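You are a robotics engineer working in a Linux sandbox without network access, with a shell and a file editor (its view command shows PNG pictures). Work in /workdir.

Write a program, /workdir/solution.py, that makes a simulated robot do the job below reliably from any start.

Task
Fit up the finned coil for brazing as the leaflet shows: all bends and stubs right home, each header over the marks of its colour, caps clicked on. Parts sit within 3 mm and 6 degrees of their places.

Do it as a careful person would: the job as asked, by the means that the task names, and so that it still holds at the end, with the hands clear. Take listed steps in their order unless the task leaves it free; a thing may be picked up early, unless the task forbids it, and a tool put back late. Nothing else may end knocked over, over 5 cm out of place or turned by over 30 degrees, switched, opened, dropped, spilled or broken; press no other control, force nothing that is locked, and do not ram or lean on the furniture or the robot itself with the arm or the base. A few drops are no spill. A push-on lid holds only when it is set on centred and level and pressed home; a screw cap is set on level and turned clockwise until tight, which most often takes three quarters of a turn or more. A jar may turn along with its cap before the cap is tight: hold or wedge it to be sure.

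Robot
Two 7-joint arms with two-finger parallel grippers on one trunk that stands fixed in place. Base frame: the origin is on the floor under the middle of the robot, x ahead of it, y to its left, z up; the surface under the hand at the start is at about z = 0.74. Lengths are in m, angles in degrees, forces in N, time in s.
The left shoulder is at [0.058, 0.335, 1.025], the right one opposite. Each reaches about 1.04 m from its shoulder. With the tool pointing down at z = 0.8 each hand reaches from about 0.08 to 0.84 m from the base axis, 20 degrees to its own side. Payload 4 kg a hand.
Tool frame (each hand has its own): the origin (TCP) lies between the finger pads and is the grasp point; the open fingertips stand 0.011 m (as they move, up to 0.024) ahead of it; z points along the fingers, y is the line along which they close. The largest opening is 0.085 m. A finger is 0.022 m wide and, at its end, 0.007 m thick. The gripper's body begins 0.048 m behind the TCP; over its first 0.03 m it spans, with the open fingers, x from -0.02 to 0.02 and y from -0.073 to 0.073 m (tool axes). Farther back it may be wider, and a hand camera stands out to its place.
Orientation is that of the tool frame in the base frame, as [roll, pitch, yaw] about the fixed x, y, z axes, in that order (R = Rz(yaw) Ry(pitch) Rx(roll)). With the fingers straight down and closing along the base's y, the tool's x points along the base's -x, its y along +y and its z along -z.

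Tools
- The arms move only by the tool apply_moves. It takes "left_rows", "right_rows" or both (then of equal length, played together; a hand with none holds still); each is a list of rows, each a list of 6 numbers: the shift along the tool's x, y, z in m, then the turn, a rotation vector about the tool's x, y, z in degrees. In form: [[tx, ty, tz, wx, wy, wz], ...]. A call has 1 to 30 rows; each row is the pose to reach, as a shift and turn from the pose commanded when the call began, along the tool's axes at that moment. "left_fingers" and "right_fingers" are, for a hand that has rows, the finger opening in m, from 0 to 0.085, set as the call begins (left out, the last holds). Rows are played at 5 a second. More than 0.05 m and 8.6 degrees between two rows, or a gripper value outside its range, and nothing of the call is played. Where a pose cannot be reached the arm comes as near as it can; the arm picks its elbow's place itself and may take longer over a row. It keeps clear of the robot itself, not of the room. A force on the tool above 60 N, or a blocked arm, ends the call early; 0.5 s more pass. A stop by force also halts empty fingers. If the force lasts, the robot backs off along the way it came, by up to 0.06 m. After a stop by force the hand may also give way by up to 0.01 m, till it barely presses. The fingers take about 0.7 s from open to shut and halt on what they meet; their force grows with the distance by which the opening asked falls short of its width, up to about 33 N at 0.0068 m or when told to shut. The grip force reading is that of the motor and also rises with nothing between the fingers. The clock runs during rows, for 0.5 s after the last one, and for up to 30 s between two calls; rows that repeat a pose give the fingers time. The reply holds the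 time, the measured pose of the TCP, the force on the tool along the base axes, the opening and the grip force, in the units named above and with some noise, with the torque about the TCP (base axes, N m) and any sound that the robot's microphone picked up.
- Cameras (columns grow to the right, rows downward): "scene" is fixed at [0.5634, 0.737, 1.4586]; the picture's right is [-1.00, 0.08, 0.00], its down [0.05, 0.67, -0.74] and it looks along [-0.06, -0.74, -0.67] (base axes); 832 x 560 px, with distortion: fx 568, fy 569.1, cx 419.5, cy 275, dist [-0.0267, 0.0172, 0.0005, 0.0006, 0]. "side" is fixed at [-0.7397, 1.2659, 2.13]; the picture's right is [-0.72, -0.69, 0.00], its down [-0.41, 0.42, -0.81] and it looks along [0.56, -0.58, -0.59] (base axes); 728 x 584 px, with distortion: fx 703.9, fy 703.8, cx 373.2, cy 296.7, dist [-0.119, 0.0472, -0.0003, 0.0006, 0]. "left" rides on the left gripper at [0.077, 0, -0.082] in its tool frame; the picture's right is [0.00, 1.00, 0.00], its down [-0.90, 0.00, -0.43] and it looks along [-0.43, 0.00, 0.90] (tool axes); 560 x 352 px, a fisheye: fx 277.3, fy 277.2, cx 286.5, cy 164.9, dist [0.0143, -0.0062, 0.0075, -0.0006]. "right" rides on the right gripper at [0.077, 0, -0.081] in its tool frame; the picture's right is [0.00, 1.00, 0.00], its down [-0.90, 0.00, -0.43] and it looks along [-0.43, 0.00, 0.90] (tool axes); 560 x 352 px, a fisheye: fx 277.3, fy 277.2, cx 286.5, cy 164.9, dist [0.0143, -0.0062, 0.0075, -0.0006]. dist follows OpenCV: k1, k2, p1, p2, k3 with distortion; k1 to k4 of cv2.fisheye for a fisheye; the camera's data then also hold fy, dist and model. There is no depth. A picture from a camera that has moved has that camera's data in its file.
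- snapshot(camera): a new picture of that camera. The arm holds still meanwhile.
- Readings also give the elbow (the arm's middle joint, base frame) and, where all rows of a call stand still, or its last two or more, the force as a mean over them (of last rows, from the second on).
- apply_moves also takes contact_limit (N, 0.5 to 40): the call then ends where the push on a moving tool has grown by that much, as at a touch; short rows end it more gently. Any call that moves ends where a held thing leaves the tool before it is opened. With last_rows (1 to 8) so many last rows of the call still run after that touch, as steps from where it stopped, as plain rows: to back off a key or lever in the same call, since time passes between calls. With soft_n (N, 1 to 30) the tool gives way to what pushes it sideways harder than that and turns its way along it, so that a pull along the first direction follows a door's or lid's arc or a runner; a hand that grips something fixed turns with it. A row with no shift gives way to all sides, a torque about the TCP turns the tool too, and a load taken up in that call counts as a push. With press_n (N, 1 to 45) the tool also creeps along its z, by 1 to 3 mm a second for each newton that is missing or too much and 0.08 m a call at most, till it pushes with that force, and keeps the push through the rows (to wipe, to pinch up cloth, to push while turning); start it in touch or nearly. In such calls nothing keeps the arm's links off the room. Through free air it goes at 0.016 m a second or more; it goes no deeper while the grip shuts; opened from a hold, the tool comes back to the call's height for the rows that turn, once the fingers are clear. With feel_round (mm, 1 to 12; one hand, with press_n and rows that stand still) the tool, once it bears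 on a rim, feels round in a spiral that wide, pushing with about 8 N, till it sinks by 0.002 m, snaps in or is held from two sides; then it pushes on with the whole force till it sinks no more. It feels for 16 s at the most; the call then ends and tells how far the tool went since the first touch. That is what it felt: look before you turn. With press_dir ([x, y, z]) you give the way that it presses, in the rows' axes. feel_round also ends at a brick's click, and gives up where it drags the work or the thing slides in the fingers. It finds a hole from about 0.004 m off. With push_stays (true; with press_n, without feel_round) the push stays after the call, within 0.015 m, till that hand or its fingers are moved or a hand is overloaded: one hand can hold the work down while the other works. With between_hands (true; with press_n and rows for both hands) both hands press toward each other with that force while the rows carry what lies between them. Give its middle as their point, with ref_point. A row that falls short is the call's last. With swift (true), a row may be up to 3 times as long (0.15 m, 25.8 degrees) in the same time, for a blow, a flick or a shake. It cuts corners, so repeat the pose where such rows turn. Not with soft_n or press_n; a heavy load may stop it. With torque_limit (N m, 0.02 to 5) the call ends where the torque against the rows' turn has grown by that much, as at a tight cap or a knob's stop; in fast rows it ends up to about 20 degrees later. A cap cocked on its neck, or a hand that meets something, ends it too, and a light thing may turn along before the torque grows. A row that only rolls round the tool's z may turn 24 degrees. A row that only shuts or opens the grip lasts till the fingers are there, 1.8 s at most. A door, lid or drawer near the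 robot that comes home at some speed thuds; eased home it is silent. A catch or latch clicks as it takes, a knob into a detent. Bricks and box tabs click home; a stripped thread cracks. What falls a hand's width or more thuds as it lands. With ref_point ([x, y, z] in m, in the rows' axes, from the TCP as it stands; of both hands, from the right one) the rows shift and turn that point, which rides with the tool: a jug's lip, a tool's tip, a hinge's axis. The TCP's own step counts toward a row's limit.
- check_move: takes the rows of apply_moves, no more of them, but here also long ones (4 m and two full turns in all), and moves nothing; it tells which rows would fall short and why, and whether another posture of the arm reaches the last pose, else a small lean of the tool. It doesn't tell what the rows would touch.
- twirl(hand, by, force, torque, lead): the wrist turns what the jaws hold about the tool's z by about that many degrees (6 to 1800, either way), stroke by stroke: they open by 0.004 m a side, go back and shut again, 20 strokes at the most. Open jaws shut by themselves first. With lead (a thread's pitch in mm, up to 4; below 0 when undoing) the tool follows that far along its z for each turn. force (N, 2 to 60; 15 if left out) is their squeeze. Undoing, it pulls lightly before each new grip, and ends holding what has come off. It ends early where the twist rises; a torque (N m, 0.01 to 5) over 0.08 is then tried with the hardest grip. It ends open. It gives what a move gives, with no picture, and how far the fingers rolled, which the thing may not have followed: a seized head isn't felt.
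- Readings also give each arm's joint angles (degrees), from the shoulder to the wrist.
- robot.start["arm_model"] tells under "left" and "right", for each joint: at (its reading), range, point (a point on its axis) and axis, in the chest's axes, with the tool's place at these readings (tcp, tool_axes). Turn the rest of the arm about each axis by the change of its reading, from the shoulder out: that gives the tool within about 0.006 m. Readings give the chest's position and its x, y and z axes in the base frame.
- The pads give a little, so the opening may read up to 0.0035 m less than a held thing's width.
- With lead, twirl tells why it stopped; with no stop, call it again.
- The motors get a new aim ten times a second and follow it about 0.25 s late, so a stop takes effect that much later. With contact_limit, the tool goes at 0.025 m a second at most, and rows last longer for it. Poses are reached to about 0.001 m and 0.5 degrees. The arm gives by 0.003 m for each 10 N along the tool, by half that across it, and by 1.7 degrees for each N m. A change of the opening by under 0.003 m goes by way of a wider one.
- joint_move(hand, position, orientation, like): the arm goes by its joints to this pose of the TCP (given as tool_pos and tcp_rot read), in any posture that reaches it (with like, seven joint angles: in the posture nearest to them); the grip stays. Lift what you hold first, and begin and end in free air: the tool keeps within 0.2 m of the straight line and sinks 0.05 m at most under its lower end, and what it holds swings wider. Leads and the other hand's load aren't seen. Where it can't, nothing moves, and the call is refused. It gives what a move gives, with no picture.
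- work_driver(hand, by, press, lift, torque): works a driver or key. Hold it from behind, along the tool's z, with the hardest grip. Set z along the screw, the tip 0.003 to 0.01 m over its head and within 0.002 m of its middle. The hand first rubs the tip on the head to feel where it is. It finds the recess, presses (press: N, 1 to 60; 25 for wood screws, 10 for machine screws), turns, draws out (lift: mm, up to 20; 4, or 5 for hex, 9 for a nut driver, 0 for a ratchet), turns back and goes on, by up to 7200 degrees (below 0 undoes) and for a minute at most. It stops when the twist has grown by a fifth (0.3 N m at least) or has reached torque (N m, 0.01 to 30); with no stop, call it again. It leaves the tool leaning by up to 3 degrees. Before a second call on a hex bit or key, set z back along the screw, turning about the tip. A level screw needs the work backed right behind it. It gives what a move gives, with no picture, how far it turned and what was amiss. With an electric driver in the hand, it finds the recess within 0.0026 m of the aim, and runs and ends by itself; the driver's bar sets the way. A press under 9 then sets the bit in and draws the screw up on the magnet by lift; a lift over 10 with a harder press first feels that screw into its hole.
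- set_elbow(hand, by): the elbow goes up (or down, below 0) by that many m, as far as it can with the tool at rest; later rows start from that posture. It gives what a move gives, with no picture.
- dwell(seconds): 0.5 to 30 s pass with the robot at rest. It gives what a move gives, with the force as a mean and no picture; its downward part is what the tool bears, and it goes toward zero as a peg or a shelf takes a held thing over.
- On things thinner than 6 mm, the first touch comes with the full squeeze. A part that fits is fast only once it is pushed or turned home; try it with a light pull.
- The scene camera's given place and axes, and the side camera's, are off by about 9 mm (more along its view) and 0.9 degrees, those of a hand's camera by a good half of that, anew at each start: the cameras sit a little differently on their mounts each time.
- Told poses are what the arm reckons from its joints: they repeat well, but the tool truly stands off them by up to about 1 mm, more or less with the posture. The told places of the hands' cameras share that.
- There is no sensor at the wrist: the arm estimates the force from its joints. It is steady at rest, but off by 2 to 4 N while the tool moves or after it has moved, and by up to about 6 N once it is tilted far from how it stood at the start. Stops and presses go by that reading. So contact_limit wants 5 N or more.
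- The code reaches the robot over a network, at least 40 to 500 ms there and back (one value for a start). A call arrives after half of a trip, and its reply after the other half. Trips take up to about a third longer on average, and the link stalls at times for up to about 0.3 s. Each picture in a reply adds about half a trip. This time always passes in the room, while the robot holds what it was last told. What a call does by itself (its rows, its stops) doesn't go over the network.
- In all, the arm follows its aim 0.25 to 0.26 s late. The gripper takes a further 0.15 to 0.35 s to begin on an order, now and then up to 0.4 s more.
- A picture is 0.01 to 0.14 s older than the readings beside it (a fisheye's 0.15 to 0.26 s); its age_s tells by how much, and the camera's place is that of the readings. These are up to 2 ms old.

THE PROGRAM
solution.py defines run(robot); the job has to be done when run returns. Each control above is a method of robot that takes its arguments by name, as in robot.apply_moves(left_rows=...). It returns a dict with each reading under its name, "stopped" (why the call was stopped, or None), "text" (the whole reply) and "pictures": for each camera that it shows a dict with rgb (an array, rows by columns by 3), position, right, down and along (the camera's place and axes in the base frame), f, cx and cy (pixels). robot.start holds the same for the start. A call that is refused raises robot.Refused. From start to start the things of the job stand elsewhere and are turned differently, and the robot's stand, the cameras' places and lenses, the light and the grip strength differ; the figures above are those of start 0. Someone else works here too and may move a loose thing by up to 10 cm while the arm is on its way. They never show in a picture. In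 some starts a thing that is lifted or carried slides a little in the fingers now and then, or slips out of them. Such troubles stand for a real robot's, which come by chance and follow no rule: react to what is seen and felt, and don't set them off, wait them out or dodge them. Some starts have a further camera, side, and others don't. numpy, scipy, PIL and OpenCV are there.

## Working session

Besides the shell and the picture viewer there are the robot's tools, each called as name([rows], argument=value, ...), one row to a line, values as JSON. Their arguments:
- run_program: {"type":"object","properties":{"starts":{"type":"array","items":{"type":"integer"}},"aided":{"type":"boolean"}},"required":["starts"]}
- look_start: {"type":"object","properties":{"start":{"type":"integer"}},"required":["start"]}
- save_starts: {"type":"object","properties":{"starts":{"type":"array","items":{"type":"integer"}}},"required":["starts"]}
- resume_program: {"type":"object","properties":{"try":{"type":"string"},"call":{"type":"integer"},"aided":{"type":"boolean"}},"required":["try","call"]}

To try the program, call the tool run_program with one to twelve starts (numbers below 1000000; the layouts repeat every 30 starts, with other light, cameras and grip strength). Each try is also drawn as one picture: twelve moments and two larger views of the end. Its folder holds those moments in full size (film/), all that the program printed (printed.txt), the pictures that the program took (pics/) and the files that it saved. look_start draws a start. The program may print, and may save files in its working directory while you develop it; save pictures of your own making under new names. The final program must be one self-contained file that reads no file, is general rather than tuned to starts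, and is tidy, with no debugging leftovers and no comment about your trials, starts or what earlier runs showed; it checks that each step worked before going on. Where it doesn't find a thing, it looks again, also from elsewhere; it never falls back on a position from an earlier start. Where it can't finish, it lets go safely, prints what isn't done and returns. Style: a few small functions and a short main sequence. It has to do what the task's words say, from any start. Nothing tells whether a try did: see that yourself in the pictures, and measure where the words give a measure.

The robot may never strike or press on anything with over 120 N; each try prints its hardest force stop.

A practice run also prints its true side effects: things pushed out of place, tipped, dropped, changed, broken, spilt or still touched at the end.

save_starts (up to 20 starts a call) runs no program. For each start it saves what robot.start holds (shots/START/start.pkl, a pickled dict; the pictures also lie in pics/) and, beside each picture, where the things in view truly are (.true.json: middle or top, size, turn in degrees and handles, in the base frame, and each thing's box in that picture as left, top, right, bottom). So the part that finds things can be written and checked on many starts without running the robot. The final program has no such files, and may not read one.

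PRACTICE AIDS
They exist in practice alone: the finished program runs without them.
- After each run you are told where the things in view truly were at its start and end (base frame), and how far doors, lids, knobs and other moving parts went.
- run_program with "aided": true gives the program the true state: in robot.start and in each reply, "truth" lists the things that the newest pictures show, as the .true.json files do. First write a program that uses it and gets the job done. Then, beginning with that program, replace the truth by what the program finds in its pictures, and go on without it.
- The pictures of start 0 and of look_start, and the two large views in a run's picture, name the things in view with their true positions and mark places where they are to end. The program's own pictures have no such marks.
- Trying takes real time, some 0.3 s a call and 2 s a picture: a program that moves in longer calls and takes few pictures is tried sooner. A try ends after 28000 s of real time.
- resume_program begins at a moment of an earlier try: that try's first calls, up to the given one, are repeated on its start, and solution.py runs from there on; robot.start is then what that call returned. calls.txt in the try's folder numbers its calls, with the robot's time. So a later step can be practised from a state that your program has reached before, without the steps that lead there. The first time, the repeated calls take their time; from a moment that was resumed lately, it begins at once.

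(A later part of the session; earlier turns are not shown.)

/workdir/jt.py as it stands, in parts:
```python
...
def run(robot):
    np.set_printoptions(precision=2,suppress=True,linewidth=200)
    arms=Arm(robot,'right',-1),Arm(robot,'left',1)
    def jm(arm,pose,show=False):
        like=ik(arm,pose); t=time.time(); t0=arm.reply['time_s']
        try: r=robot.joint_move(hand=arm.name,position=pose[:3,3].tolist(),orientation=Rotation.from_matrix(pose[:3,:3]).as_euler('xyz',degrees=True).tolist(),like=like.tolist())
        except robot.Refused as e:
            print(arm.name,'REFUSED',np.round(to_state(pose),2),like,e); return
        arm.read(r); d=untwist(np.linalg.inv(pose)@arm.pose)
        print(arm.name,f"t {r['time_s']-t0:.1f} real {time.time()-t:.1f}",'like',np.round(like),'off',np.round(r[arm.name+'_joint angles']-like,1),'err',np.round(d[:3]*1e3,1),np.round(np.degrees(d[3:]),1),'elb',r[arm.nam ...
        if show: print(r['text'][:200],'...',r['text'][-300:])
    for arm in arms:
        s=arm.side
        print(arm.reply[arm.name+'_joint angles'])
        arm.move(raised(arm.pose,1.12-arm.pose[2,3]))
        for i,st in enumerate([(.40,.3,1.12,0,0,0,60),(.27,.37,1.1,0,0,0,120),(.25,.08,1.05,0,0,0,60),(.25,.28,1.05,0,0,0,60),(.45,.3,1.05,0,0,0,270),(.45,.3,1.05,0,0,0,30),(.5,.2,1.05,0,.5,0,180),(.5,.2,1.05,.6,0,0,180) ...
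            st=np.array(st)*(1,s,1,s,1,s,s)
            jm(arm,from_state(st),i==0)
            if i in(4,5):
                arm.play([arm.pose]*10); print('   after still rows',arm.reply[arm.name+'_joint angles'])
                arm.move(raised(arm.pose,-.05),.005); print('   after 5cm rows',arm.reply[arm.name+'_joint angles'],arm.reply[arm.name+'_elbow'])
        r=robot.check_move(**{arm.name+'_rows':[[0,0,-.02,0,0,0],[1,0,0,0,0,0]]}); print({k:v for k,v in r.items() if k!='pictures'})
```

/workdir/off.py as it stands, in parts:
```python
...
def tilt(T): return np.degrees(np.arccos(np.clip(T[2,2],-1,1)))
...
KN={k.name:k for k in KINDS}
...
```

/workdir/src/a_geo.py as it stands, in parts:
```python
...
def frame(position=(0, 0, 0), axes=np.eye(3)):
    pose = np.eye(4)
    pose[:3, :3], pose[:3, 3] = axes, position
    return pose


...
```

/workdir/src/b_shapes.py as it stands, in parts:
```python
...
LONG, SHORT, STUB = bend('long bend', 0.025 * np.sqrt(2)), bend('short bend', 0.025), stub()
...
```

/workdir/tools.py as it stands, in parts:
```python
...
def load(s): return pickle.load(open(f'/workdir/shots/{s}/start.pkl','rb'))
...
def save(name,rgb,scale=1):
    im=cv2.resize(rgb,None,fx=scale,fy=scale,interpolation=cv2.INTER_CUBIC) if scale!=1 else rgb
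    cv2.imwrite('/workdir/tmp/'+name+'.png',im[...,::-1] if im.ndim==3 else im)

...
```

run_program(starts=[13])

```text
start 13: the program ran to its end; ended at 158 s after 38 calls; force stops 0; side effects: none; picture: runs/014_start13/film.png
truly, at the start (base frame, m): finned coil middle [0.477, -0.002, 0.792], turned -89.0 degrees; short bend middle [0.36, 0.363, 0.776], turned -90.0 degrees; short bend middle [0.36, 0.263, 0.776], turned -90.0 degrees; short bend middle [0.422, 0.363, 0.776], turned -90.0 degrees; short bend middle [0.422, 0.263, 0.776], turned -90.0 degrees; short bend middle [0.484, 0.363, 0.776], turned -90.0 degrees; short bend middle [0.484, 0.263, 0.776], turned -90.0 degrees; short bend middle [0.546, 0.364, 0.776], turned -90.0 degrees; short bend middle [0.546, 0.264, 0.776], turned -90.0 degrees; short bend middle [0.608, 0.364, 0.776], turned -90.0 degrees; short bend middle [0.608, 0.264, 0.776], turned -90.0 degrees; long bend middle [0.374, -0.29, 0.776], turned -90.0 degrees; long bend middle [0.432, -0.29, 0.776], turned -90.0 degrees; stub tube middle [0.685, -0.204, 0.771], turned -89.0 degrees; stub tube middle [0.665, -0.123, 0.771], turned -90.0 degrees; stub tube middle [0.646, -0.392, 0.78], turned -10.0 degrees
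truly, at the end (base frame, m): finned coil middle [0.477, -0.002, 0.792], turned -89.0 degrees; short bend middle [0.36, 0.363, 0.776], turned -90.0 degrees; short bend middle [0.36, 0.263, 0.776], turned -90.0 degrees; short bend middle [0.422, 0.363, 0.776], turned -90.0 degrees; short bend middle [0.422, 0.263, 0.776], turned -90.0 degrees; short bend middle [0.484, 0.363, 0.776], turned -90.0 degrees; short bend middle [0.484, 0.263, 0.776], turned -90.0 degrees; short bend middle [0.546, 0.364, 0.776], turned -90.0 degrees; short bend middle [0.546, 0.264, 0.776], turned -90.0 degrees; short bend middle [0.608, 0.364, 0.776], turned -90.0 degrees; short bend middle [0.608, 0.264, 0.776], turned -90.0 degrees; long bend middle [0.374, -0.29, 0.776], turned -90.0 degrees; long bend middle [0.432, -0.29, 0.776], turned -90.0 degrees; stub tube middle [0.685, -0.204, 0.771], turned -89.0 degrees; stub tube middle [0.665, -0.123, 0.771], turned -90.0 degrees; stub tube middle [0.646, -0.392, 0.78], turned -10.0 degrees
 108.   0.  86.  69.] off [-0.3 -0.3  1.2  0.3  0.2 -0.1  1.4] err [ 0.1 -0.2 -0.4] [ 0.1  0.2 -0. ] elb 0.318 None
left t 3.4 real 1.7 like [ 53.   2.   0. 103.   0.  74.  67.] off [-13.4  -0.2 -13.3   0.3   0.3  -0.    0.1] err [ 0.2 -0.4  0.1] [-0.1  0.1  0. ] elb 0.3262 None
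left t 2.6 real 1.0 like [ 16. -15.  -0. 118.   0.  77. 104.] off [ 1.4 -0.8  2.2  0.5  0.6  0.1  0.7] err [-0.1  0.8 -0.3] [0.2 0.  0.1] elb 0.3689 None
left t 10.8 real 4.3 like [  5.  12.   0.  92.  -0.  76. -95.] off [ 1.4 -0.4  2.9  0.4 -0.6  0.1  1.6] err [-0.2 -0.1 -0.5] [ 0.1  0.  -0. ] elb 0.325 None
   after still rows [6.5, 11.8, 2.9, 92.3, -0.6, 76.0, -93.5]
   after 5cm rows [6.5, 14.1, 3.0, 99.0, -0.8, 67.1, -93.3] [0.1631, 0.3239, 1.4332]
left t 12.8 real 4.8 like [  5.  12.   0.  92.   0.  76. 145.] off [-3.6 -0.1 -3.4  0.1  0.8  0.2 -0.2] err [-0.3 -0.1 -0.4] [-0.1  0.1 -0.3] elb 0.3329 None
   after still rows [1.5, 12.1, -3.4, 92.0, 0.8, 76.0, 144.7]
   after 5cm rows [1.3, 14.4, -3.7, 98.8, 1.0, 67.1, 144.4] [0.1637, 0.333, 1.432]
left t 8.7 real 3.2 like [ 13.  44.   0.  47.  -7. 117. -14.] off [-0.3 -0.8  0.8  1.4 -0.1 -0.7  0.8] err [0.  0.3 0.4] [-0.1  0.  -0.2] elb 0.2719 None
left t 2.5 real 1.4 like [ 35.  34.   0.  69.  28.  98. -36.] off [ 0.3 -0.8  1.4  1.2 -0.4 -0.9  0.6] err [ 0.2 -0.7  0.1] [ 0.   0.  -0.1] elb 0.2021 None
left t 3.9 real 1.5 like [ -5.  21.   0.  90. -35.  76.  16.] off [-1.3 -0.  -0.9 -0.   0.6  0.5  0.5] err [-0.1  0.2  0. ] [ 0.1 -0.3  0.1] elb 0.3521 None
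left t 5.4 real 2.0 like [ 29.   6.   0. 126.  57.  22. -78.] off [ 0.7 -0.5  1.7  0.7 -0.1 -0.8  0.8] err [-0.1  0.  -0.1] [ 0.   0.1 -0. ] elb 0.316 None
left t 3.6 real 1.8 like [ 33.  34.   0.  78.  -0.  69. -33.] off [-0.7 -0.5 -0.3  1.1  0.3 -0.5  0.5] err [ 0.  -0.1  0.5] [0.1 0.  0.2] elb 0.212 None
left t 0.8 real 0.3 like [ 32.  33.   0.  79.  -0.  68. -32.] off [-0.7 -0.6 -0.3  1.   0.2 -0.5  0.5] err [ 0.   0.3 -0.4] [-0.   0.1  0.2] elb 0.2179 None
left t 5.8 real 2.2 like [ -9. -14.  -0. 108.   0.  86.  69.] off [ 2.1 -0.4  2.7  0.3  0.7 -0.1  0.6] err [ 0.1  0.  -0.1] [0.1 0.  0.1] elb 0.323 None
{'stopped': None, 'text': 'left hand would fall short: row 2 (row 2: joint 6 at its end (1 is at the shoulder); short by 0.485 m and 0.0 degrees; no clear posture reaches the last pose from here)', 'left hand would fall short': 'row 2 (row 2: joint 6 at its end (1 is at the shoulder); short by 0.485 m and 0.0 degrees; no clear posture reaches the last pose from here)'}
```

```bash
cd /workdir && cat runs/014_start13/printed.txt | cut -c1-500 | head -30
```

```text
[119.6, -36.2, 76.8, 87.8, 35.7, 99.4, 141.0]
right t 5.8 real 2.3 like [  6.   4.   0.  89.   0.  87. 114.] off [ 1.6 -0.6  2.8  0.7 -0.2 -0.2  1.3] err [0.3 0.1 0.1] [-0.1 -0.1 -0.1] elb -0.3321 None
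time_s: 7.1
left_tool_pos: [0.4451, 0.1152, 1.0741]
left_tcp_rot: [180.0, 0.0, 180.0]
left_ft_force: [1.4, 0.1, 1.9]
left_wrist_torque: [0.04, 0.12, 0.02]
left_grip_width: 0.0851
left_gripper_force: 0 ... 4, 0.7]
right_wrist_torque: [0.17, -0.13, -0.06]
right_grip_width: 0.0851
right_gripper_force: 0.0
right_joint angles: [7.4, 3.5, 2.8, 89.3, -0.2, 87.1, 115.5]
right_elbow: [0.0868, -0.3321, 1.445]
chest position: [-0.0001, 0.0, 1.0247]
chest axes: [[1.0, 0.0, 0.0], [0.0, 1.0, 0.0], [0.0, 0.0, 1.0]]
right t 3.0 real 1.7 like [ -9. -14.  -0. 108.   0.  86.  69.] off [ 1.7 -0.4  2.6  0.3  0.6 -0.2  0.8] err [-0.4  0.3 -0.2] [-0.2  0.1 -0.1] elb -0.3221 None
right t 3.3 real 1.4 like [ 53.   2.   0. 103.   0.  74.  67.] off [-12.7  -0.3 -12.6   0.3   0.5   0.1   0. ] err [-0.4  0.1 -0.5] [ 0.1 -0.1 -0.1] elb -0.325 None
right t 2.7 real 1.4 like [ 16. -15.  -0. 118.   0.  77. 104.] off [ 0.6 -0.7  1.4  0.5  0.6  0.1  0.9] err [-0.3 -0.1 -0.1] [-0.1 -0.2 -0.2] elb -0.367 None
right t 10.7 real 4.0 like [  5.  12.   0.  92.  -0.  76. -95.] off [ 0.4 -0.4  1.6  0.6 -0.3 -0.2  1.2] err [0.1 0.  0.5] [ 0.  0. -0.] elb -0.3271 None
   after still rows [5.5, 11.8, 1.5, 92.5, -0.3, 75.7, -93.9]
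   after 5cm rows [5.5, 14.1, 1.6, 99.1, -0.4, 66.9, -93.8] [0.162, -0.3259, 1.433]
right t 12.7 real 4.8 like [  5.  12.   0.  92.   0.  76. 145.] off [-3.5 -0.3 -3.4  0.5  0.9 -0.3 -0.4] err [-0.  -0.1  0.4] [ 0.1 -0.2  0.3] elb -0.3328 None
   after still rows [1.6, 11.9, -3.4, 92.4, 0.9, 75.6, 145.0]
   after 5cm rows [1.4, 14.0, -3.8, 99.2, 1.2, 66.7, 144.7] [0.162, -0.3329, 1.4331]
right t 8.8 real 3.5 like [ 13.  44.   0.  47.  -7. 117. -14.] off [-1.  -0.8 -1.1  1.5  1.  -0.8  0.5] err [-0.5  0.3 -0.1] [-0.   0.1 -0.3] elb -0.2761 None
right t 2.4 real 1.5 like [ 35.  34.   0.  69.  28.  98. -36.] off [ 0.4 -0.7  1.7  1.1 -0.6 -1.   0.6] err [0.4 0.1 0.3] [ 0.1 -0.   0.2] elb -0.2022 None
right t 3.9 real 1.5 like [ -5.  21.   0.  90. -35.  76.  16.] off [-1.2 -0.1 -0.7  0.1  0.6  0.4  0.2] err [ 0.2 -0.6 -0.2] [-0.2 -0.2  0.1] elb -0.352 None
right t 5.4 real 2.6 like [ 29.   6.   0. 126.  57.  22. -78.] off [ 2.6 -0.6  4.2  0.6 -1.4 -1.3  2.2] err [0.1 0.4 0.5] [ 0.1 -0.   0.1] elb -0.315 None
right t 3.6 real 2.0 like [ 33.  34.   0.  78.  -0.  69. -33.] off [-0.3 -0.4 -0.1  0.9  0.4 -0.4  0.2] err [ 0.1 -0.4  0.5] [-0.3  0.1 -0.1] elb -0.2111 None
```

View /workdir/shots/29/pics/000_scene.png

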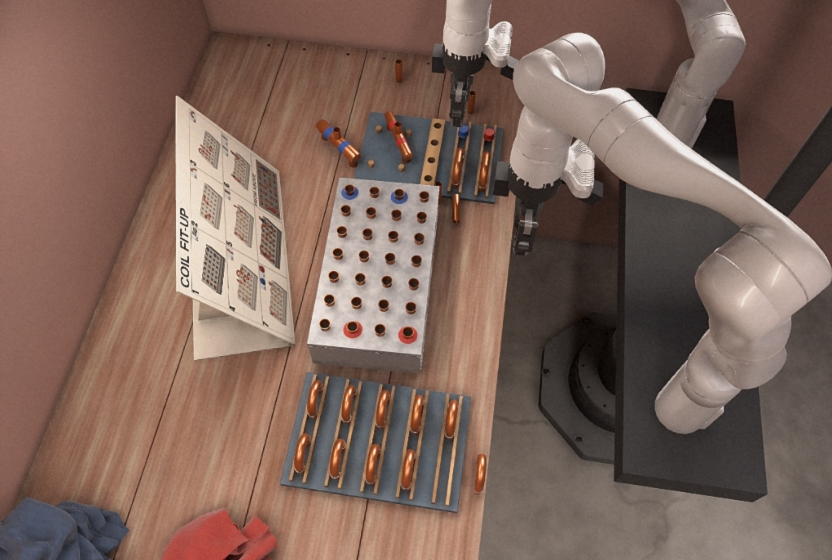

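```bash
cd /workdir && cat > c15.py <<'EOF'
from off import *
for name in sys.argv[1:]:
    L,E,C,T=pickle.load(open(f'runs/{name}/log.pkl','rb'))
    print(name)
    for e in E:
        if e[0]=='present':
            _,n,vs,P0,P1,sh=e; i=vs[0]; hand=L[i][2]; k=KN[n]
            if k not in (LONG,SHORT,STUB): continue
            c=frame((0,0,.031 if k is STUB else .027))
            B=hand@P0@c; Bf=hand@P1@c
            tr=[t for t in T[i] or [] if 'centre' in t]
            t=min(tr,key=lambda t:np.linalg.norm(np.array(t['centre'])-B[:3,3]))
            d=(np.array(t['centre'])-B[:3,3])@hand[:3,:3]*1e3; df=(np.array(t['centre'])-Bf[:3,3])@hand[:3,:3]*1e3
            print(f"  v{i} {n:10s} {L[i][1]:5s} true-believed {d.round(1)} tilt {t.get('tilt')} believed {tilt(B):.1f} | true-fit {df.round(1)} fit tilt {tilt(Bf):.1f} share {sh:.2f}")
EOF
python3 c15.py 013_start0 013_start3 013_start4 013_start8 013_start10 | cut -c1-170
```

```text
013_start0
  v25 long bend  right true-believed [-0.5 -0.4  0.2] tilt 1 believed 0.4 | true-fit [ 0.  -0.5 -0.5] fit tilt 0.6 share 0.64
  v28 long bend  right true-believed [0.9 0.1 0.3] tilt 1 believed 0.1 | true-fit [ 0.5 -1.4 -0.4] fit tilt 0.9 share 0.67
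  v31 short bend left  true-believed [-0.1 -0.8  1.5] tilt 1 believed 0.3 | true-fit [ 0.9 -0.6  0.4] fit tilt 1.7 share 0.76
  v34 short bend left  true-believed [ 0.8 -0.   1.1] tilt 0 believed 0.5 | true-fit [ 0.3 -0.6  1. ] fit tilt 1.8 share 0.88
  v37 short bend left  true-believed [ 0.3 -0.5  1.5] tilt 0 believed 0.2 | true-fit [ 0.5 -0.9  0.9] fit tilt 0.5 share 0.79
  v40 short bend left  true-believed [ 0.9 -0.1  0.9] tilt 0 believed 0.2 | true-fit [-0.1 -0.3  1.4] fit tilt 1.0 share 0.76
  v43 short bend left  true-believed [ 0.7 -1.1  1.3] tilt 0 believed 0.3 | true-fit [ 1.2 -1.2  1. ] fit tilt 0.8 share 0.66
  v46 short bend left  true-believed [1.4 0.  1.5] tilt 1 believed 0.3 | true-fit [1.2 0.1 0.4] fit tilt 1.8 share 0.83
  v49 short bend right true-believed [-0.4 -0.2  1.6] tilt 1 believed 0.4 | true-fit [ 0.6 -1.2  0.6] fit tilt 0.6 share 0.70
013_start3
  v25 long bend  right true-believed [-0.5 -0.7  5. ] tilt 0 believed 0.0 | true-fit [-1.2 -2.   4.7] fit tilt 0.6 share 0.56
  v28 long bend  right true-believed [0.9 0.5 0.4] tilt 2 believed 0.3 | true-fit [ 1.4 -0.5  0.3] fit tilt 0.8 share 0.69
  v31 short bend left  true-believed [0.6 0.2 0.2] tilt 1 believed 0.4 | true-fit [-0.3 -0.1  2.1] fit tilt 1.5 share 0.77
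  v34 short bend left  true-believed [-0.4  1.3  0.5] tilt 1 believed 0.2 | true-fit [-0.2  0.1  0.5] fit tilt 1.1 share 0.77
  v37 short bend left  true-believed [-0.4 -0.  -0.2] tilt 0 believed 0.3 | true-fit [-0.8 -0.8 -0.4] fit tilt 1.4 share 0.79
  v40 short bend left  true-believed [-0.3  0.4  0.6] tilt 0 believed 0.2 | true-fit [-1.1 -0.4  0.9] fit tilt 2.6 share 0.84
  v43 short bend left  true-believed [0.4 0.3 0.6] tilt 1 believed 0.4 | true-fit [-0.6  0.   0.6] fit tilt 1.4 share 0.75
  v46 short bend left  true-believed [0.8 0.6 6.6] tilt 3 believed 0.4 | true-fit [-0.1 -0.2  8.9] fit tilt 1.5 share 0.58
  v49 short bend left  true-believed [ 2.4 -0.1  5.9] tilt 5 believed 0.2 | true-fit [ 0.3 -0.3  5.9] fit tilt 1.3 share 0.53
  v81 short bend left  true-believed [1.  0.  0.7] tilt 1 believed 0.3 | true-fit [-0.1  0.2 -0.2] fit tilt 1.0 share 0.84
  v113 short bend left  true-believed [-0.9  0.7  2.8] tilt 2 believed 0.3 | true-fit [-1.5  0.8  2.6] fit tilt 1.1 share 0.77
  v116 short bend left  true-believed [ 0.6  0.4 -0.1] tilt 1 believed 0.1 | true-fit [ 0.3  0.5 -0.8] fit tilt 0.8 share 0.66
013_start4
  v25 long bend  right true-believed [ 1.  -0.5  0.8] tilt 1 believed 0.5 | true-fit [ 1.3 -0.6  0.6] fit tilt 1.0 share 0.89
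  v28 long bend  right true-believed [ 1.9 -0.   0.5] tilt 1 believed 0.4 | true-fit [ 1.6 -0.9  0.2] fit tilt 1.8 share 0.62
  v31 short bend left  true-believed [1.3 0.7 0.6] tilt 1 believed 0.4 | true-fit [ 0.7 -0.2  1.2] fit tilt 4.4 share 0.86
  v34 short bend left  true-believed [ 0.3 -2.1  0.5] tilt 1 believed 0.5 | true-fit [ 0.7 -2.1 -1. ] fit tilt 0.0 share 0.88
  v37 short bend left  true-believed [ 1.9 -1.3  1.2] tilt 1 believed 0.4 | true-fit [ 0.6 -1.9  3.4] fit tilt 3.8 share 1.00
  v40 short bend left  true-believed [ 0.9 -0.8  0.2] tilt 1 believed 0.3 | true-fit [ 0.8 -1.4  0.1] fit tilt 0.4 share 0.88
  v43 short bend left  true-believed [-1.2 -1.2  0.8] tilt 0 believed 0.2 | true-fit [-1.  -1.7  0.3] fit tilt 1.0 share 0.82
  v46 short bend left  true-believed [ 2.1 -1.8  0.1] tilt 1 believed 0.1 | true-fit [ 0.7 -2.2 -0.1] fit tilt 3.8 share 0.91
  v49 short bend right true-believed [0.7 0.4 1. ] tilt 0 believed 0.2 | true-fit [ 1.1 -0.3  1. ] fit tilt 2.1 share 0.91
  v52 short bend left  true-believed [1.1 1.2 0.1] tilt 1 believed 0.2 | true-fit [1.6 0.4 0.6] fit tilt 4.0 share 0.60
  v55 short bend left  true-believed [-0.6 -1.3  0.2] tilt 0 believed 0.3 | true-fit [-0.4 -1.7  0.4] fit tilt 0.1 share 0.76
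  v58 short bend left  true-believed [ 0.3 -2.   0.9] tilt 1 believed 0.3 | true-fit [ 0.3 -2.  -0.2] fit tilt 1.8 share 0.84
  v61 stub       left  true-believed [-0.  -1.7 -1.8] tilt 1 believed 0.2 | true-fit [-0.1 -1.9 -1.7] fit tilt 2.1 share 0.97
  v64 stub       right true-believed [-65.3  17.2  43.6] tilt 0 believed 0.4 | true-fit [-65.   16.5  43.7] fit tilt 0.7 share 0.64
  v67 stub       right true-believed [ 0.2  0.2 -3. ] tilt 0 believed 0.1 | true-fit [ 1.4 -0.5 -2.8] fit tilt 1.9 share 0.95
  v70 stub       right true-believed [-0.9  0.1 -0.6] tilt 0 believed 0.3 | true-fit [-0.3 -0.4 -0.8] fit tilt 2.6 share 0.95
013_start8
  v25 long bend  left  true-believed [0.3 0.2 0.5] tilt 0 believed 0.1 | true-fit [ 0.  -0.4  0.7] fit tilt 2.4 share 0.98
  v33 long bend  right true-believed [0.3 0.1 0.5] tilt 1 believed 0.1 | true-fit [0.5 0.  0.9] fit tilt 0.3 share 0.71
  v36 short bend left  true-believed [0.3 0.9 0.7] tilt 1 believed 0.2 | true-fit [0.7 0.1 0.6] fit tilt 1.2 share 0.82
  v39 short bend left  true-believed [0.7 0.3 0.4] tilt 1 believed 0.3 | true-fit [ 0.5 -0.5 -0.1] fit tilt 1.1 share 0.89
  v42 short bend left  true-believed [-1.  -0.6  0.1] tilt 0 believed 0.2 | true-fit [-0.1 -0.9  0. ] fit tilt 0.4 share 0.83
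  v45 short bend left  true-believed [0.5 0.9 0.6] tilt 1 believed 0.1 | true-fit [-0.  -0.4 -0.1] fit tilt 0.2 share 0.93
  v48 short bend left  true-believed [-0.2 -0.3  0. ] tilt 0 believed 0.1 | true-fit [-1.2 -0.5  0.8] fit tilt 1.7 share 0.72
  v51 short bend left  true-believed [-0.9 -0.5  0.2] tilt 1 believed 0.2 | true-fit [-0.5 -1.3  1.8] fit tilt 0.7 share 0.80
  v54 short bend left  true-believed [-1.2 -0.2  0.9] tilt 1 believed 0.5 | true-fit [-0.6 -0.3  0.5] fit tilt 1.8 share 0.62
  v57 short bend left  true-believed [ 0.3 -0.4  0.3] tilt 1 believed 0.1 | true-fit [-0.4 -0.2  0. ] fit tilt 0.5 share 0.71
  v60 short bend left  true-believed [-0.1 -0.1  6. ] tilt 3 believed 0.5 | true-fit [-2.5 -0.8  7.9] fit tilt 2.0 share 0.65
  v63 short bend left  true-believed [-0.5  0.1  0.4] tilt 0 believed 0.3 | true-fit [-0.6 -0.4  0.1] fit tilt 0.6 share 0.76
  v66 stub       left  true-believed [-0.6 -0.6 -1.6] tilt 0 believed 0.3 | true-fit [ 0.1 -1.1 -1.1] fit tilt 2.5 share 0.77
  v69 stub       left  true-believed [-0.6 -0.1 -0.7] tilt 0 believed 0.0 | true-fit [ 0.4 -0.3 -0.6] fit tilt 1.4 share 0.78
  v72 stub       right true-believed [ 25.  -50.1  59.3] tilt 0 believed 0.2 | true-fit [ 25.6 -50.7  59.8] fit tilt 3.0 share 0.91
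  v75 stub       right true-believed [0.9 0.3 2.1] tilt 0 believed 0.2 | true-fit [ 0.6 -0.5  2.1] fit tilt 0.4 share 0.52
013_start10
  v25 long bend  left  true-believed [0.6 0.4 6.4] tilt 2 believed 0.1 | true-fit [-1.2 -0.2  6. ] fit tilt 2.4 share 0.83
  v65 long bend  right true-believed [ 4.3  1.7 -3.6] tilt 11 believed 0.3 | true-fit [ 4.3  0.8 -3.2] fit tilt 2.4 share 0.52
```

```bash
cd /workdir && for s in 0 3; do echo == $s; grep -v TEXT runs/013_start$s/dev.txt | grep -B14 -A2 "not look home" | cut -c1-230; done; echo == 8;  grep -v TEXT runs/013_start8/dev.txt | grep -B32 -A6 "not look home" | cut -c1-230; echo == 10;  grep -v TEXT runs/013_start10/dev.txt | cut -c1-230 | head -70
```

```text
== 0
   insert coil v46 share 0.85 d [-0.6 -0.1 -0.   0.   0.   0.1] 
      321.7 insert [ 6.205e-01 -2.000e-04  8.900e-01] F [-1.9, -1.5, 5.0] w 0.0156  
      323.0 insert/press [ 6.205e-01 -2.000e-04  8.897e-01] F [-7.6, 2.1, 19.1] w 0.0156  
      325.0 insert/release/grip [6.204e-01 1.000e-04 8.899e-01] F [1.0, -0.5, 0.1] w 0.0356  
   is_home short bend v47 share 0.88 d [-1.5 -1.2 -2.6 -0.   0.  -0.7] gap 3.3
seat 8 short bend right cost 8.7 direct True from [0.4736 0.2664 0.7503] lean 0 tool lean 15/15 home z 0.8823 real 294
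   pick short bend v48 share 0.96 d [ 0.7 -0.4 -0.1 -0.  -0.1  0. ] gap 0.8
      346.4 pick/grip [0.4741 0.2639 0.8025] F [0.7, 2.2, 1.6] w 0.0156  
   present short bend v49 share 0.70 d [-0.9  1.   1.   0.2  0.2  0.1] gap 1.7
   insert coil v49 share 0.76 d [ 0.8 -0.5 -0.   0.  -0.   0. ] 
      354.2 insert [ 0.6543 -0.0754  0.8837] F [-1.9, 0.4, 5.6] w 0.0156  
      355.6 insert/press [ 0.6543 -0.0753  0.8835] F [-6.8, -2.3, 18.8] w 0.0156  
      357.6 insert/release/grip [ 0.6542 -0.0755  0.8836] F [-0.5, 0.0, 1.8] w 0.0356  
   is_home short bend v50 share 0.69 d [ 0.9  3.5  6.  -0.  -0.   0.4] gap 7.0
TROUBLE the short bend does not look home [ 0.6546086  -0.07537939] after v 50
   find_work coil v* share 0.76 d [ 0.4 -1.6  0.   0.  -0.  -0.1] 
   is_home long bend v* share 0.80 d [-0.5 -0.3  0.5 -0.  -0.   0.1] gap 0.8
== 3
left_joint angles: [49.3, 48.5, 34.8, 67.6, -27.4, 70.1,
      349.5 insert/press [0.564  0.0036 0.8883] F [7.3, -1.0, 19.4] w 0.0157  
      351.1 insert/release/grip [0.564  0.0035 0.8884] F [1.5, 0.5, -0.5] w 0.0355  
   is_home short bend v47 share 0.87 d [-0.6 -0.3 -0.7 -0.  -0.  -0.1] gap 1.0
seat 8 short bend left cost 8.8 direct True from [0.4782 0.3656 0.749 ] lean 0 tool lean 15/15 home z 0.8823 real 345
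   pick short bend v48 share 0.94 d [-1.  -0.3  0.  -0.   0.  -0.1] gap 1.1
      363.4 pick/grip [0.4769 0.3634 0.8014] F [1.5, 0.0, 1.3] w 0.0154  
   present short bend v49 share 0.53 d [ 1.6  0.2 -0.1  0.  -1.2  0. ] gap 2.2
   insert coil v49 share 0.91 d [-1.  -0.   0.  -0.  -0.   0.1] 
      377.9 insert [ 0.5919 -0.0729  0.9006] F [0.7, -1.5, -1.3] w 0.0157 in row 7 (left hand): the force on the tool changed by as much as w 
      383.2 insert/press [ 0.5926 -0.0689  0.8865] F [-0.6, -0.4, -1.1] w 0.0154 in row 4 (left hand): it sank and bears again, or is held from two  
      384.6 insert/press [ 0.5928 -0.069   0.8861] F [-5.7, 5.0, 18.1] w 0.0157  
      386.4 insert/release/grip [ 0.593  -0.0686  0.8852] F [0.0, -0.4, -1.0] w 0.0355  
   is_home short bend v50 share 0.62 d [-0.8 -3.1  6.2  0.  -0.  -0.7] gap 7.0
TROUBLE the short bend does not look home [ 0.5914729  -0.07180022] after v 50
   find_work coil v* share 0.79 d [ 1.9  0.6  0.  -0.  -0.   0.4] 
   is_home long bend v* share 0.81 d [-0.   0.1  0.  -0.  -0.   0.1] gap 0.1
--
   is_home short bend v* share 0.75 d [-0.2 -0.3  0.2  0.   0.  -0.7] gap 0.6
   is_home short bend v* share 0.81 d [-0.4 -0.1 -0.4 -0.   0.  -0.2] gap 0.5
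   is_home short bend v* share 0.82 d [ 0.  -0.1  0.1 -0.   0.  -0.3] gap 0.2
SURVEY v51-79 filled 9 loose 11 real 510 [('stub', [0.607, -0.223, 0.748], 31)]
seat 9 short bend left cost 10.4 direct True from [0.4156 0.3675 0.7493] lean 0 tool lean 15/15 home z 0.8823 real 510
   pick short bend v80 share 0.88 d [-0.1 -0.1  0.  -0.  -0.   0.1] gap 0.2
      554.1 pick/grip [0.4155 0.3663 0.8018] F [1.2, 0.2, 1.6] w 0.0154  
   present short bend v81 share 0.84 d [ 0.5 -0.1  0.8  0.1 -1.3 -0. ] gap 1.7
   insert coil v81 share 0.86 d [-0.7  0.6 -0.   0.  -0.   0. ] 
      568.8 insert [ 0.5424 -0.1226  0.896 ] F [0.8, 1.0, -0.8] w 0.0154 in row 7 (left hand): the force on the tool changed by as much as w 
      571.6 insert/press [ 0.5422 -0.121   0.8828] F [0.4, 0.7, -0.9] w 0.0154 in row 4 (left hand): it sank and bears again, or is held from two  
      573.0 insert/press [ 0.5427 -0.121   0.8824] F [-5.1, 6.3, 18.1] w 0.0154  
      575.0 insert/release/grip [ 0.5426 -0.1207  0.8825] F [0.1, -0.5, -1.0] w 0.0355  
   is_home short bend v82 share 0.69 d [-0.7 -2.8  6.1  0.  -0.   0.3] gap 6.8
TROUBLE the short bend does not look home [ 0.54198078 -0.12253005] after v 82
   find_work coil v* share 0.79 d [ 1.9  0.6  0.  -0.  -0.   0.4] 
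   is_home long bend v* share 0.81 d [-0.1  0.1 -0.1 -0.  -0.   0.3] gap 0.4
== 8
      609.1 insert/press [ 0.5636 -0.0477  0.8894] F [-5.0, -1.2, 19.8] w 0.0155  
      610.9 insert/release/grip [ 0.5637 -0.0476  0.8892] F [-0.3, -0.4, 1.3] w 0.0356  
   is_home stub v76 share 0.76 d [ 1.3  0.3 -1.1 -0.  -0.   0. ] gap 1.7
seat 16 red header left cost 8.5 direct True from [ 0.5041 -0.2307  0.7497] lean 0 tool lean 15/15 home z 0.9200 real 560
   pick red header v77 share 0.85 d [-0.7  0.2  0.1  0.1 -0.  -0.2] gap 0.9
      631.9 pick/grip [ 0.5038 -0.2268  0.7921] F [-0.1, -1.4, 0.5] w 0.0221  
   present red header v78 share 0.86 d [-0.2  0.8 -0.   0.1  0.   0. ] gap 0.9
   insert coil v78 share 0.83 d [-0.2 -0.8  0.  -0.   0.   0. ] 
      642.0 insert [0.4775 0.2567 0.9211] F [1.1, -0.2, 2.9] w 0.0221  
      643.4 insert/press [0.4786 0.2564 0.9207] F [-4.2, 1.4, 17.8] w 0.0215  
      645.6 insert/release/grip [0.4782 0.2566 0.921 ] F [-0.6, 0.0, -2.5] w 0.0416  
   is_home red header v79 share 0.88 d [ 1.  -0.5  3.9  0.   0.  -0. ] gap 4.1
   inspect blue header v80-84 lean 5 5 gap 0.8
seat 17 blue header right cost 8.0 direct True from [ 0.5968 -0.2031  0.746 ] lean 5 tool lean 5/0 home z 0.9235 real 613
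   pick blue header v85 share 0.74 d [-0.3 -0.5  0.1  0.   0.1 -0.1] gap 0.7
      684.9 pick/grip [ 0.5996 -0.2069  0.7911] F [0.0, 0.0, 1.4] w 0.0277  
   present blue header v86 share 0.78 d [-0.4  1.  -1.7  0.1 -0.5  0.1] gap 2.4
   insert coil v86 share 0.86 d [ 0.2 -0.6  0.   0.   0.   0. ] 
      694.6 insert [ 0.5126 -0.0463  0.924 ] F [-0.5, -0.8, 4.1] w 0.0277  
      696.0 insert/press [ 0.514  -0.0452  0.9226] F [-2.5, -1.5, 17.8] w 0.0277  
      698.5 insert/release/grip [ 0.5138 -0.045   0.9228] F [-0.3, 0.3, 0.8] w 0.0475  
   is_home blue header v87 share 0.77 d [ 1.8 -0.6  2.7 -0.   0.  -0.1] gap 3.3
   inspect red cap v88-89 lean 0 0 gap 0.4
seat 18 red cap right cost 16.4 direct True from [ 0.2707 -0.3132  0.7404] lean 0 tool lean 15/15 home z 0.9538 real 646
   pick red cap v90 share 1.00 d [ 0.5  0.1  0.   0.1 -0.  -0. ] gap 0.5
      719.1 pick/grip [ 0.2759 -0.3139  0.7678] F [-0.8, -1.0, 0.1] w 0.0224  
   present red cap v91 share 0.83 d [ 0.3  0.1 -0.2  0.  -0.9 -0. ] gap 0.6
   insert coil v91 share 0.72 d [ 1.  -0.9  0.   0.   0.  -0.1] 
      730.4 insert [0.4815 0.251  0.9565] F [0.5, -0.5, 5.1] w 0.0224  
      731.9 insert/press [0.4816 0.2525 0.9549] F [0.5, -1.1, 16.3] w 0.0224  snap
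      733.5 insert/release/grip [0.4814 0.2524 0.9551] F [0.9, -0.4, -0.2] w 0.0422  
   is_home red cap v92 share 0.97 d [ 1.2 -3.9  3.4  0.  -0.  -0. ] gap 5.2
TROUBLE the red cap does not look home [0.48163856 0.25131563] after v 92
      791.5 travel [ 0.2728 -0.3582  1.0984] F [-1.3, -0.7, -0.8] w 0.0848 in row 13 (right hand): the arm was blocked (upper arm on something 
TROUBLE the right arm was held up [ 0.2728 -0.3582] after v 104
      843.7 travel [ 0.2772 -0.3388  1.0939] F [-0.3, -0.8, 0.6] w 0.0848 in row 12 (right hand): the arm was blocked (upper arm on something 
TROUBLE the right arm was held up [ 0.2772 -0.3388] after v 116
== 10
   find_work coil v* share 0.94 d [-0.4  2.   0.  -0.  -0.   0.1] 
SURVEY v0-23 filled 0 loose 20 real 128 [('long bend', [0.281, -0.199, 0.746], 8)]
seat 0 long bend left cost 8.5 direct True from [ 0.382  -0.1904  0.7489] lean 0 tool lean 15/15 home z 0.8823 real 128
   pick long bend v24 share 0.95 d [-0.8  1.4 -0.1  0.1 -0.1 -0.6] gap 1.8
      142.9 pick/grip [ 0.3813 -0.1873  0.8008] F [-0.3, -0.8, -0.4] w 0.0152  
   present long bend v25 share 0.83 d [ 0.6  0.7  0.1 -0.2 -2.4  0.1] gap 2.3
   insert coil v25 share 0.87 d [ 0.3 -0.8  0.   0.  -0.   0.1] 
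      157.1 insert [0.3864 0.2293 0.8874] F [0.3, -0.3, 1.2] w 0.0152 in row 9 (left hand): the force on the tool changed by as much as w 
      158.7 insert/press [0.3864 0.2293 0.8872] F [-4.2, 0.5, 21.5] w 0.0152  
      160.9 insert/release/grip [0.3864 0.2292 0.8874] F [0.8, -0.3, 0.5] w 0.0355  
   is_home long bend v26 share 0.93 d [ 0.7 -0.5 -0.  -0.  -0.  -0.1] gap 0.9
   inspect long bend v27-30 lean 8 7 gap 1.3
seat 1 long bend right cost 8.0 direct True from [ 0.2814 -0.1991  0.7457] lean 7 tool lean 7/0 home z 0.8825 real 185
   pick long bend v31 share 0.91 d [ 0.6 -0.5  0.  -0.   0.1  0.1] gap 0.8
      204.9 pick/grip [ 0.2806 -0.1931  0.7978] F [-0.4, -0.6, 0.5] w 0.0152  
      207.0 insert/travel [ 0.3102 -0.1353  0.9157] F [-0.6, -0.3, 0.1] w 0.0 in row 7 (right hand): the held thing left the tool; the commanded  
TROUBLE the right arm was held up [ 0.3102 -0.1353] after v 31
      208.5 let_go/release/grip [ 0.3101 -0.1366  0.9154] F [-0.5, 0.5, 0.3] w 0.02  
   find_work coil v* share 0.91 d [-0.2  2.1  0.   0.   0.   0.1] 
   is_home long bend v* share 0.76 d [0.5 0.2 0.8 0.  0.  0.1] gap 1.0
SURVEY v32-60 filled 1 loose 19 real 303 [('long bend', [0.255, -0.212, 0.746], 75)]
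   inspect long bend v61-63 lean 75 76 gap 0.8
seat 1 long bend right cost 30.5 direct False from [ 0.2545 -0.212   0.747 ] lean 76 tool lean 31/45 home z 0.7730 real 319
   pick long bend v64 share 0.79 d [-0.2 -0.3  0.1  0.1 -0.  -0.5] gap 0.8
      392.5 pick/grip [ 0.2801 -0.2475  0.7737] F [-3.9, -1.4, 0.8] w 0.0159  
   present long bend v65 share 0.52 d [-0.9  0.8 -1.2  0.  -2.7  0. ] gap 1.7
      404.4 set_down [0.6447 0.0097 0.7741] F [2.0, -1.4, 0.0] w 0.0155 in row 13 (right hand): the force on the tool changed by as much as 
      405.9 set_down/release/grip [0.6447 0.0098 0.7741] F [1.6, -1.2, -0.6] w 0.0355  
seat 1 long bend right cost 9.0 direct True from [0.6097 0.0295 0.7421] lean 0 tool lean 15/15 home z 0.8823 real 336
   pick long bend v66 share 0.21 d [-0.6 -2.4  0.   0.   0.1 -2.6] gap 4.0
TROUBLE a long bend is not where it was [0.60940403 0.02960901] after v 66
  SHORT 460.4 survey right [175.2, -57.2, 88.2, 58.6, 61.9, 107.2, -80.6] at [ 5.600e-01 -9.000e-02  1.050e+00  1.000e-02 -0.000e+00  0.000e+00
  1.583e+02] goal [ 5.300e-01  4.000e-02  1.050e+00  0.000e+00  0.000e+00 -0.000e+00
  1.606e+02] time_s: 460.4
left_tool_pos: [0.2699, 0.3699, 1.0993]
left_tcp_rot: [179.8, -0.3, -59.8]
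left_ft_force: [0.4, 0.2, 0.8]
left_wrist_torque: [-0.1, 0.04, -0.1]
left_grip_width: 0.0851
left_gripper_force: 0.1
left_joint angles: [82.0, -36.3, 45.5, 109.3, 24.8, 97.0, 20.5]
left_elbow: [0.0331, 0.574, 1.
TROUBLE the right arm was held up [ 0.5626 -0.0886] after v 74
      465.3 travel [ 0.3268 -0.3148  1.0895] F [-0.1, 0.5, -0.3] w 0.0851 in row 13 (right hand): the arm was blocked; the commanded pose is  
TROUBLE the right arm was held up [ 0.3268 -0.3148] after v 74
```

```bash
cd /workdir && grep -a -m2 -A1 "upper arm on" runs/013_start8/calls.txt | cut -c1-600; python3 - <<'EOF'
import pickle,numpy as np
L,E,C,T=pickle.load(open('/workdir/runs/013_start8/log.pkl','rb'))
for c in C:
    if abs(c[0]-791.5)<.2 or abs(c[0]-843.7)<.2: print(c[0],c[1],c[3],c[4])
EOF
cat c12.py; cat tools.py | head -40
```

```text
791.5 right [90.4, -39.2, 44.4, 109.7, 27.3, 99.3, 7.7] [0.069, -0.592, 1.354]
843.7 right [96.0, -39.2, 45.4, 110.2, 27.7, 98.5, 0.9] [0.095, -0.5901, 1.354]
from off import *
class R: start=__import__('tools').load(0)
for s in map(int,sys.argv[1:]) if sys.argv[1:] else STARTS:
    V,T,Lf=calibrated(s); J=Job(R); J.coil=T; J.boxes=[(T,*COIL_BOX),(Lf,*LEAFLET_BOX)]; J.loose=found(s); t0=time.time()
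    J.map_ground([v.past(J.boxes,J.loose) for v in V]); J.inspect=lambda p:None; o=f'{s}:'
    for seat in SEATS:
        for i in range(4):
            try: m=J.choose(seat)
            except Trouble as e: o+=f' FAIL({e})'; J.loose.remove([p for p in J.loose if p.kind is seat.kind][0]); break
            a=m.arm; ter=J.terrain(); a.pose=a.rest; pts=gripper_points(m.width+GAP)
            r1=a.route(raised(m.start@m.grasp,HOVER),ter,pts); a.pose=m.start@m.grasp; J.loose.remove(m.part)
            r2=a.route(raised(m.goal@m.grasp,HOVER),J.terrain(),np.r_[pts,carry(np.linalg.inv(m.grasp),m.part.kind.skin)])
            l=[np.degrees(np.linalg.norm(to_state(q@m.grasp)[3:6])) for q in (m.start,m.goal)]
            if m.cost>12 or not r1 or not r2: o+=f' {SEATS.index(seat)}{a.name[0]}:{m.cost:.0f}({l[0]:.0f}/{l[1]:.0f}){"" if m.direct else "R"}{"" if r1 else " NOROUTE1"}{"" if r2 else " NOROUTE2"}'
            if m.direct: break
            J.loose.append(Part(seat.kind,m.goal))
        J.filled.append(seat)
    print(o,f'{time.time()-t0:.0f}s',flush=True)
import pickle, json, numpy as np, cv2
def load(s): return pickle.load(open(f'/workdir/shots/{s}/start.pkl','rb'))
def truth(s):
    out={}
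    for c in ['scene','left','right','side']:
        try:
            for t in json.load(open(f'/workdir/shots/{s}/pics/000_{c}.true.json'))['things']:
                out[(t['name'],tuple(t['centre']))]=t
        except FileNotFoundError: pass
    return list(out.values())
def save(name,rgb,scale=1):
    im=cv2.resize(rgb,None,fx=scale,fy=scale,interpolation=cv2.INTER_CUBIC) if scale!=1 else rgb
    cv2.imwrite('/workdir/tmp/'+name+'.png',im[...,::-1] if im.ndim==3 else im)

def rays(p,uv):
    uv=np.asarray(uv,float).reshape(-1,1,2)
    K=np.array([[p['f'],0,p['cx']],[0,p['fy'],p['cy']],[0,0,1]])
    D=np.asarray(p['dist'],float)
    n=(cv2.fisheye.undistortPoints(uv,K,D) if p['model']=='fisheye' else cv2.undistortPoints(uv,K,D)).reshape(-1,2)
    R=np.array([p['right'],p['down'],p['along']])
    d=np.c_[n,np.ones(len(n))]@R
    return d/np.linalg.norm(d,axis=1,keepdims=True)
def onz(p,uv,z):
    d=rays(p,uv); o=np.asarray(p['position'])
    return o+d*((z-o[2])/d[:,2])[:,None]
def proj(p,X):
    X=np.asarray(X,float); sh=X.shape[:-1]
    R=np.array([p['right'],p['down'],p['along']])
    c=(X.reshape(-1,3)-p['position'])@R.T
    k=p['dist']
    if p['model']=='fisheye':
        r=np.hypot(c[:,0],c[:,1])+1e-12; t=np.arctan2(r,c[:,2]); t2=t*t
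        s=t*(1+t2*(k[0]+t2*(k[1]+t2*(k[2]+t2*k[3]))))/r
        x,y=c[:,0]*s,c[:,1]*s
    else:
        a,b=c[:,0]/c[:,2],c[:,1]/c[:,2]; r2=a*a+b*b; s=1+r2*(k[0]+r2*(k[1]+r2*k[4]))
        x=a*s+2*k[2]*a*b+k[3]*(r2+2*a*a); y=b*s+k[2]*(r2+2*b*b)+2*k[3]*a*b
    return np.stack([p['f']*x+p['cx'],p['fy']*y+p['cy']],-1).reshape(sh+(2,))
def loadpic(path):
    p=json.load(open(path.replace('.png','.json')))
```

View /workdir/start0/pics/000_side.png

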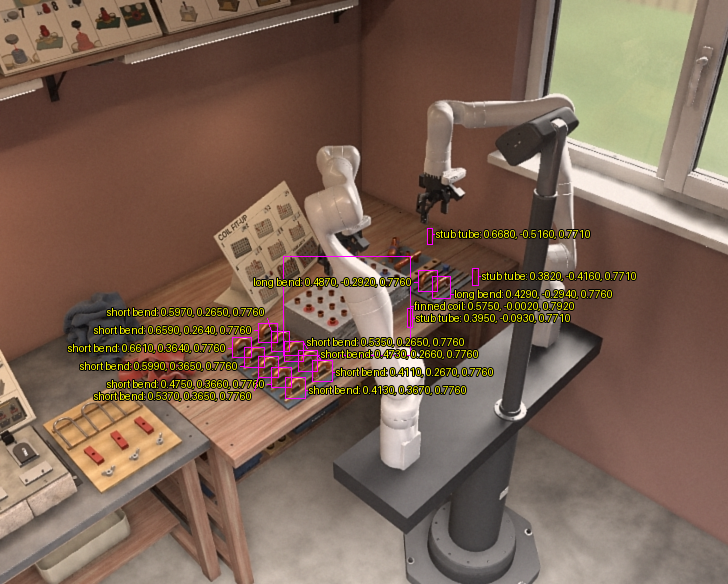

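```bash
cd /workdir && python3 - <<'EOF'
from tools import *
import os
have=[s for s in range(30) if 'side' in load(s)['pictures']]
print(have)
ims=[]
for s in have:
    p=load(s)['pictures']['side']; im=cv2.resize(p['rgb'],(400,320),interpolation=cv2.INTER_AREA).copy()
    cv2.putText(im,str(s),(5,20),0,.7,(255,255,0),2); ims.append(im)
while len(ims)%4: ims.append(ims[0]*0)
save('a',np.vstack([np.hstack(ims[i:i+4]) for i in range(0,len(ims),4)])[:1280])
EOF
```

```text
[0, 1, 2, 3, 4, 5, 6, 7, 8, 9, 10, 11, 12, 13, 14, 15, 16, 17, 18, 19, 20, 21, 22, 23, 24, 25, 26, 27, 28, 29]
```

View /workdir/tmp/a.png

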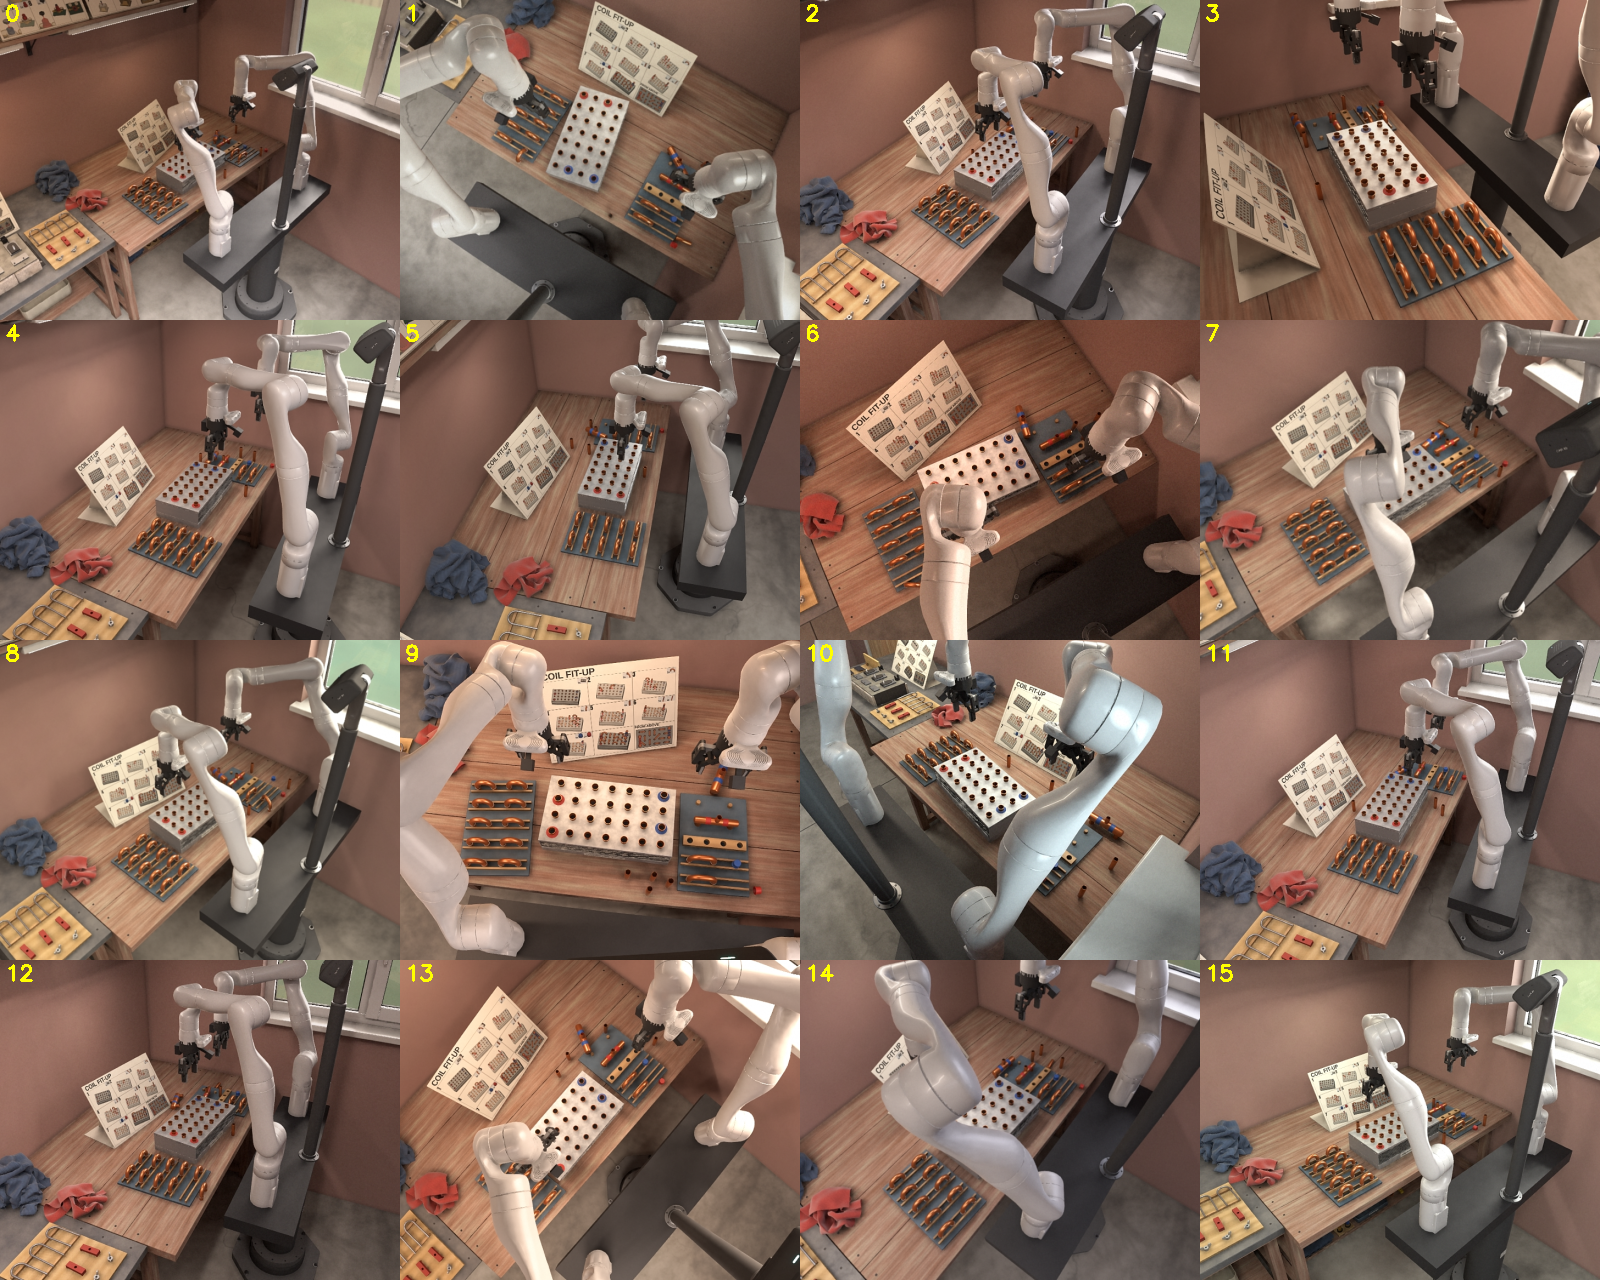

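```bash
cd /workdir && python3 - <<'EOF'
from tools import *
a=load(0)['pictures']['side']['rgb'][100:330,330:620]
b=load(13)['pictures']['side']['rgb']
print(b.shape)
save('a',a,4)
EOF
```

```text
(584, 728, 3)
```

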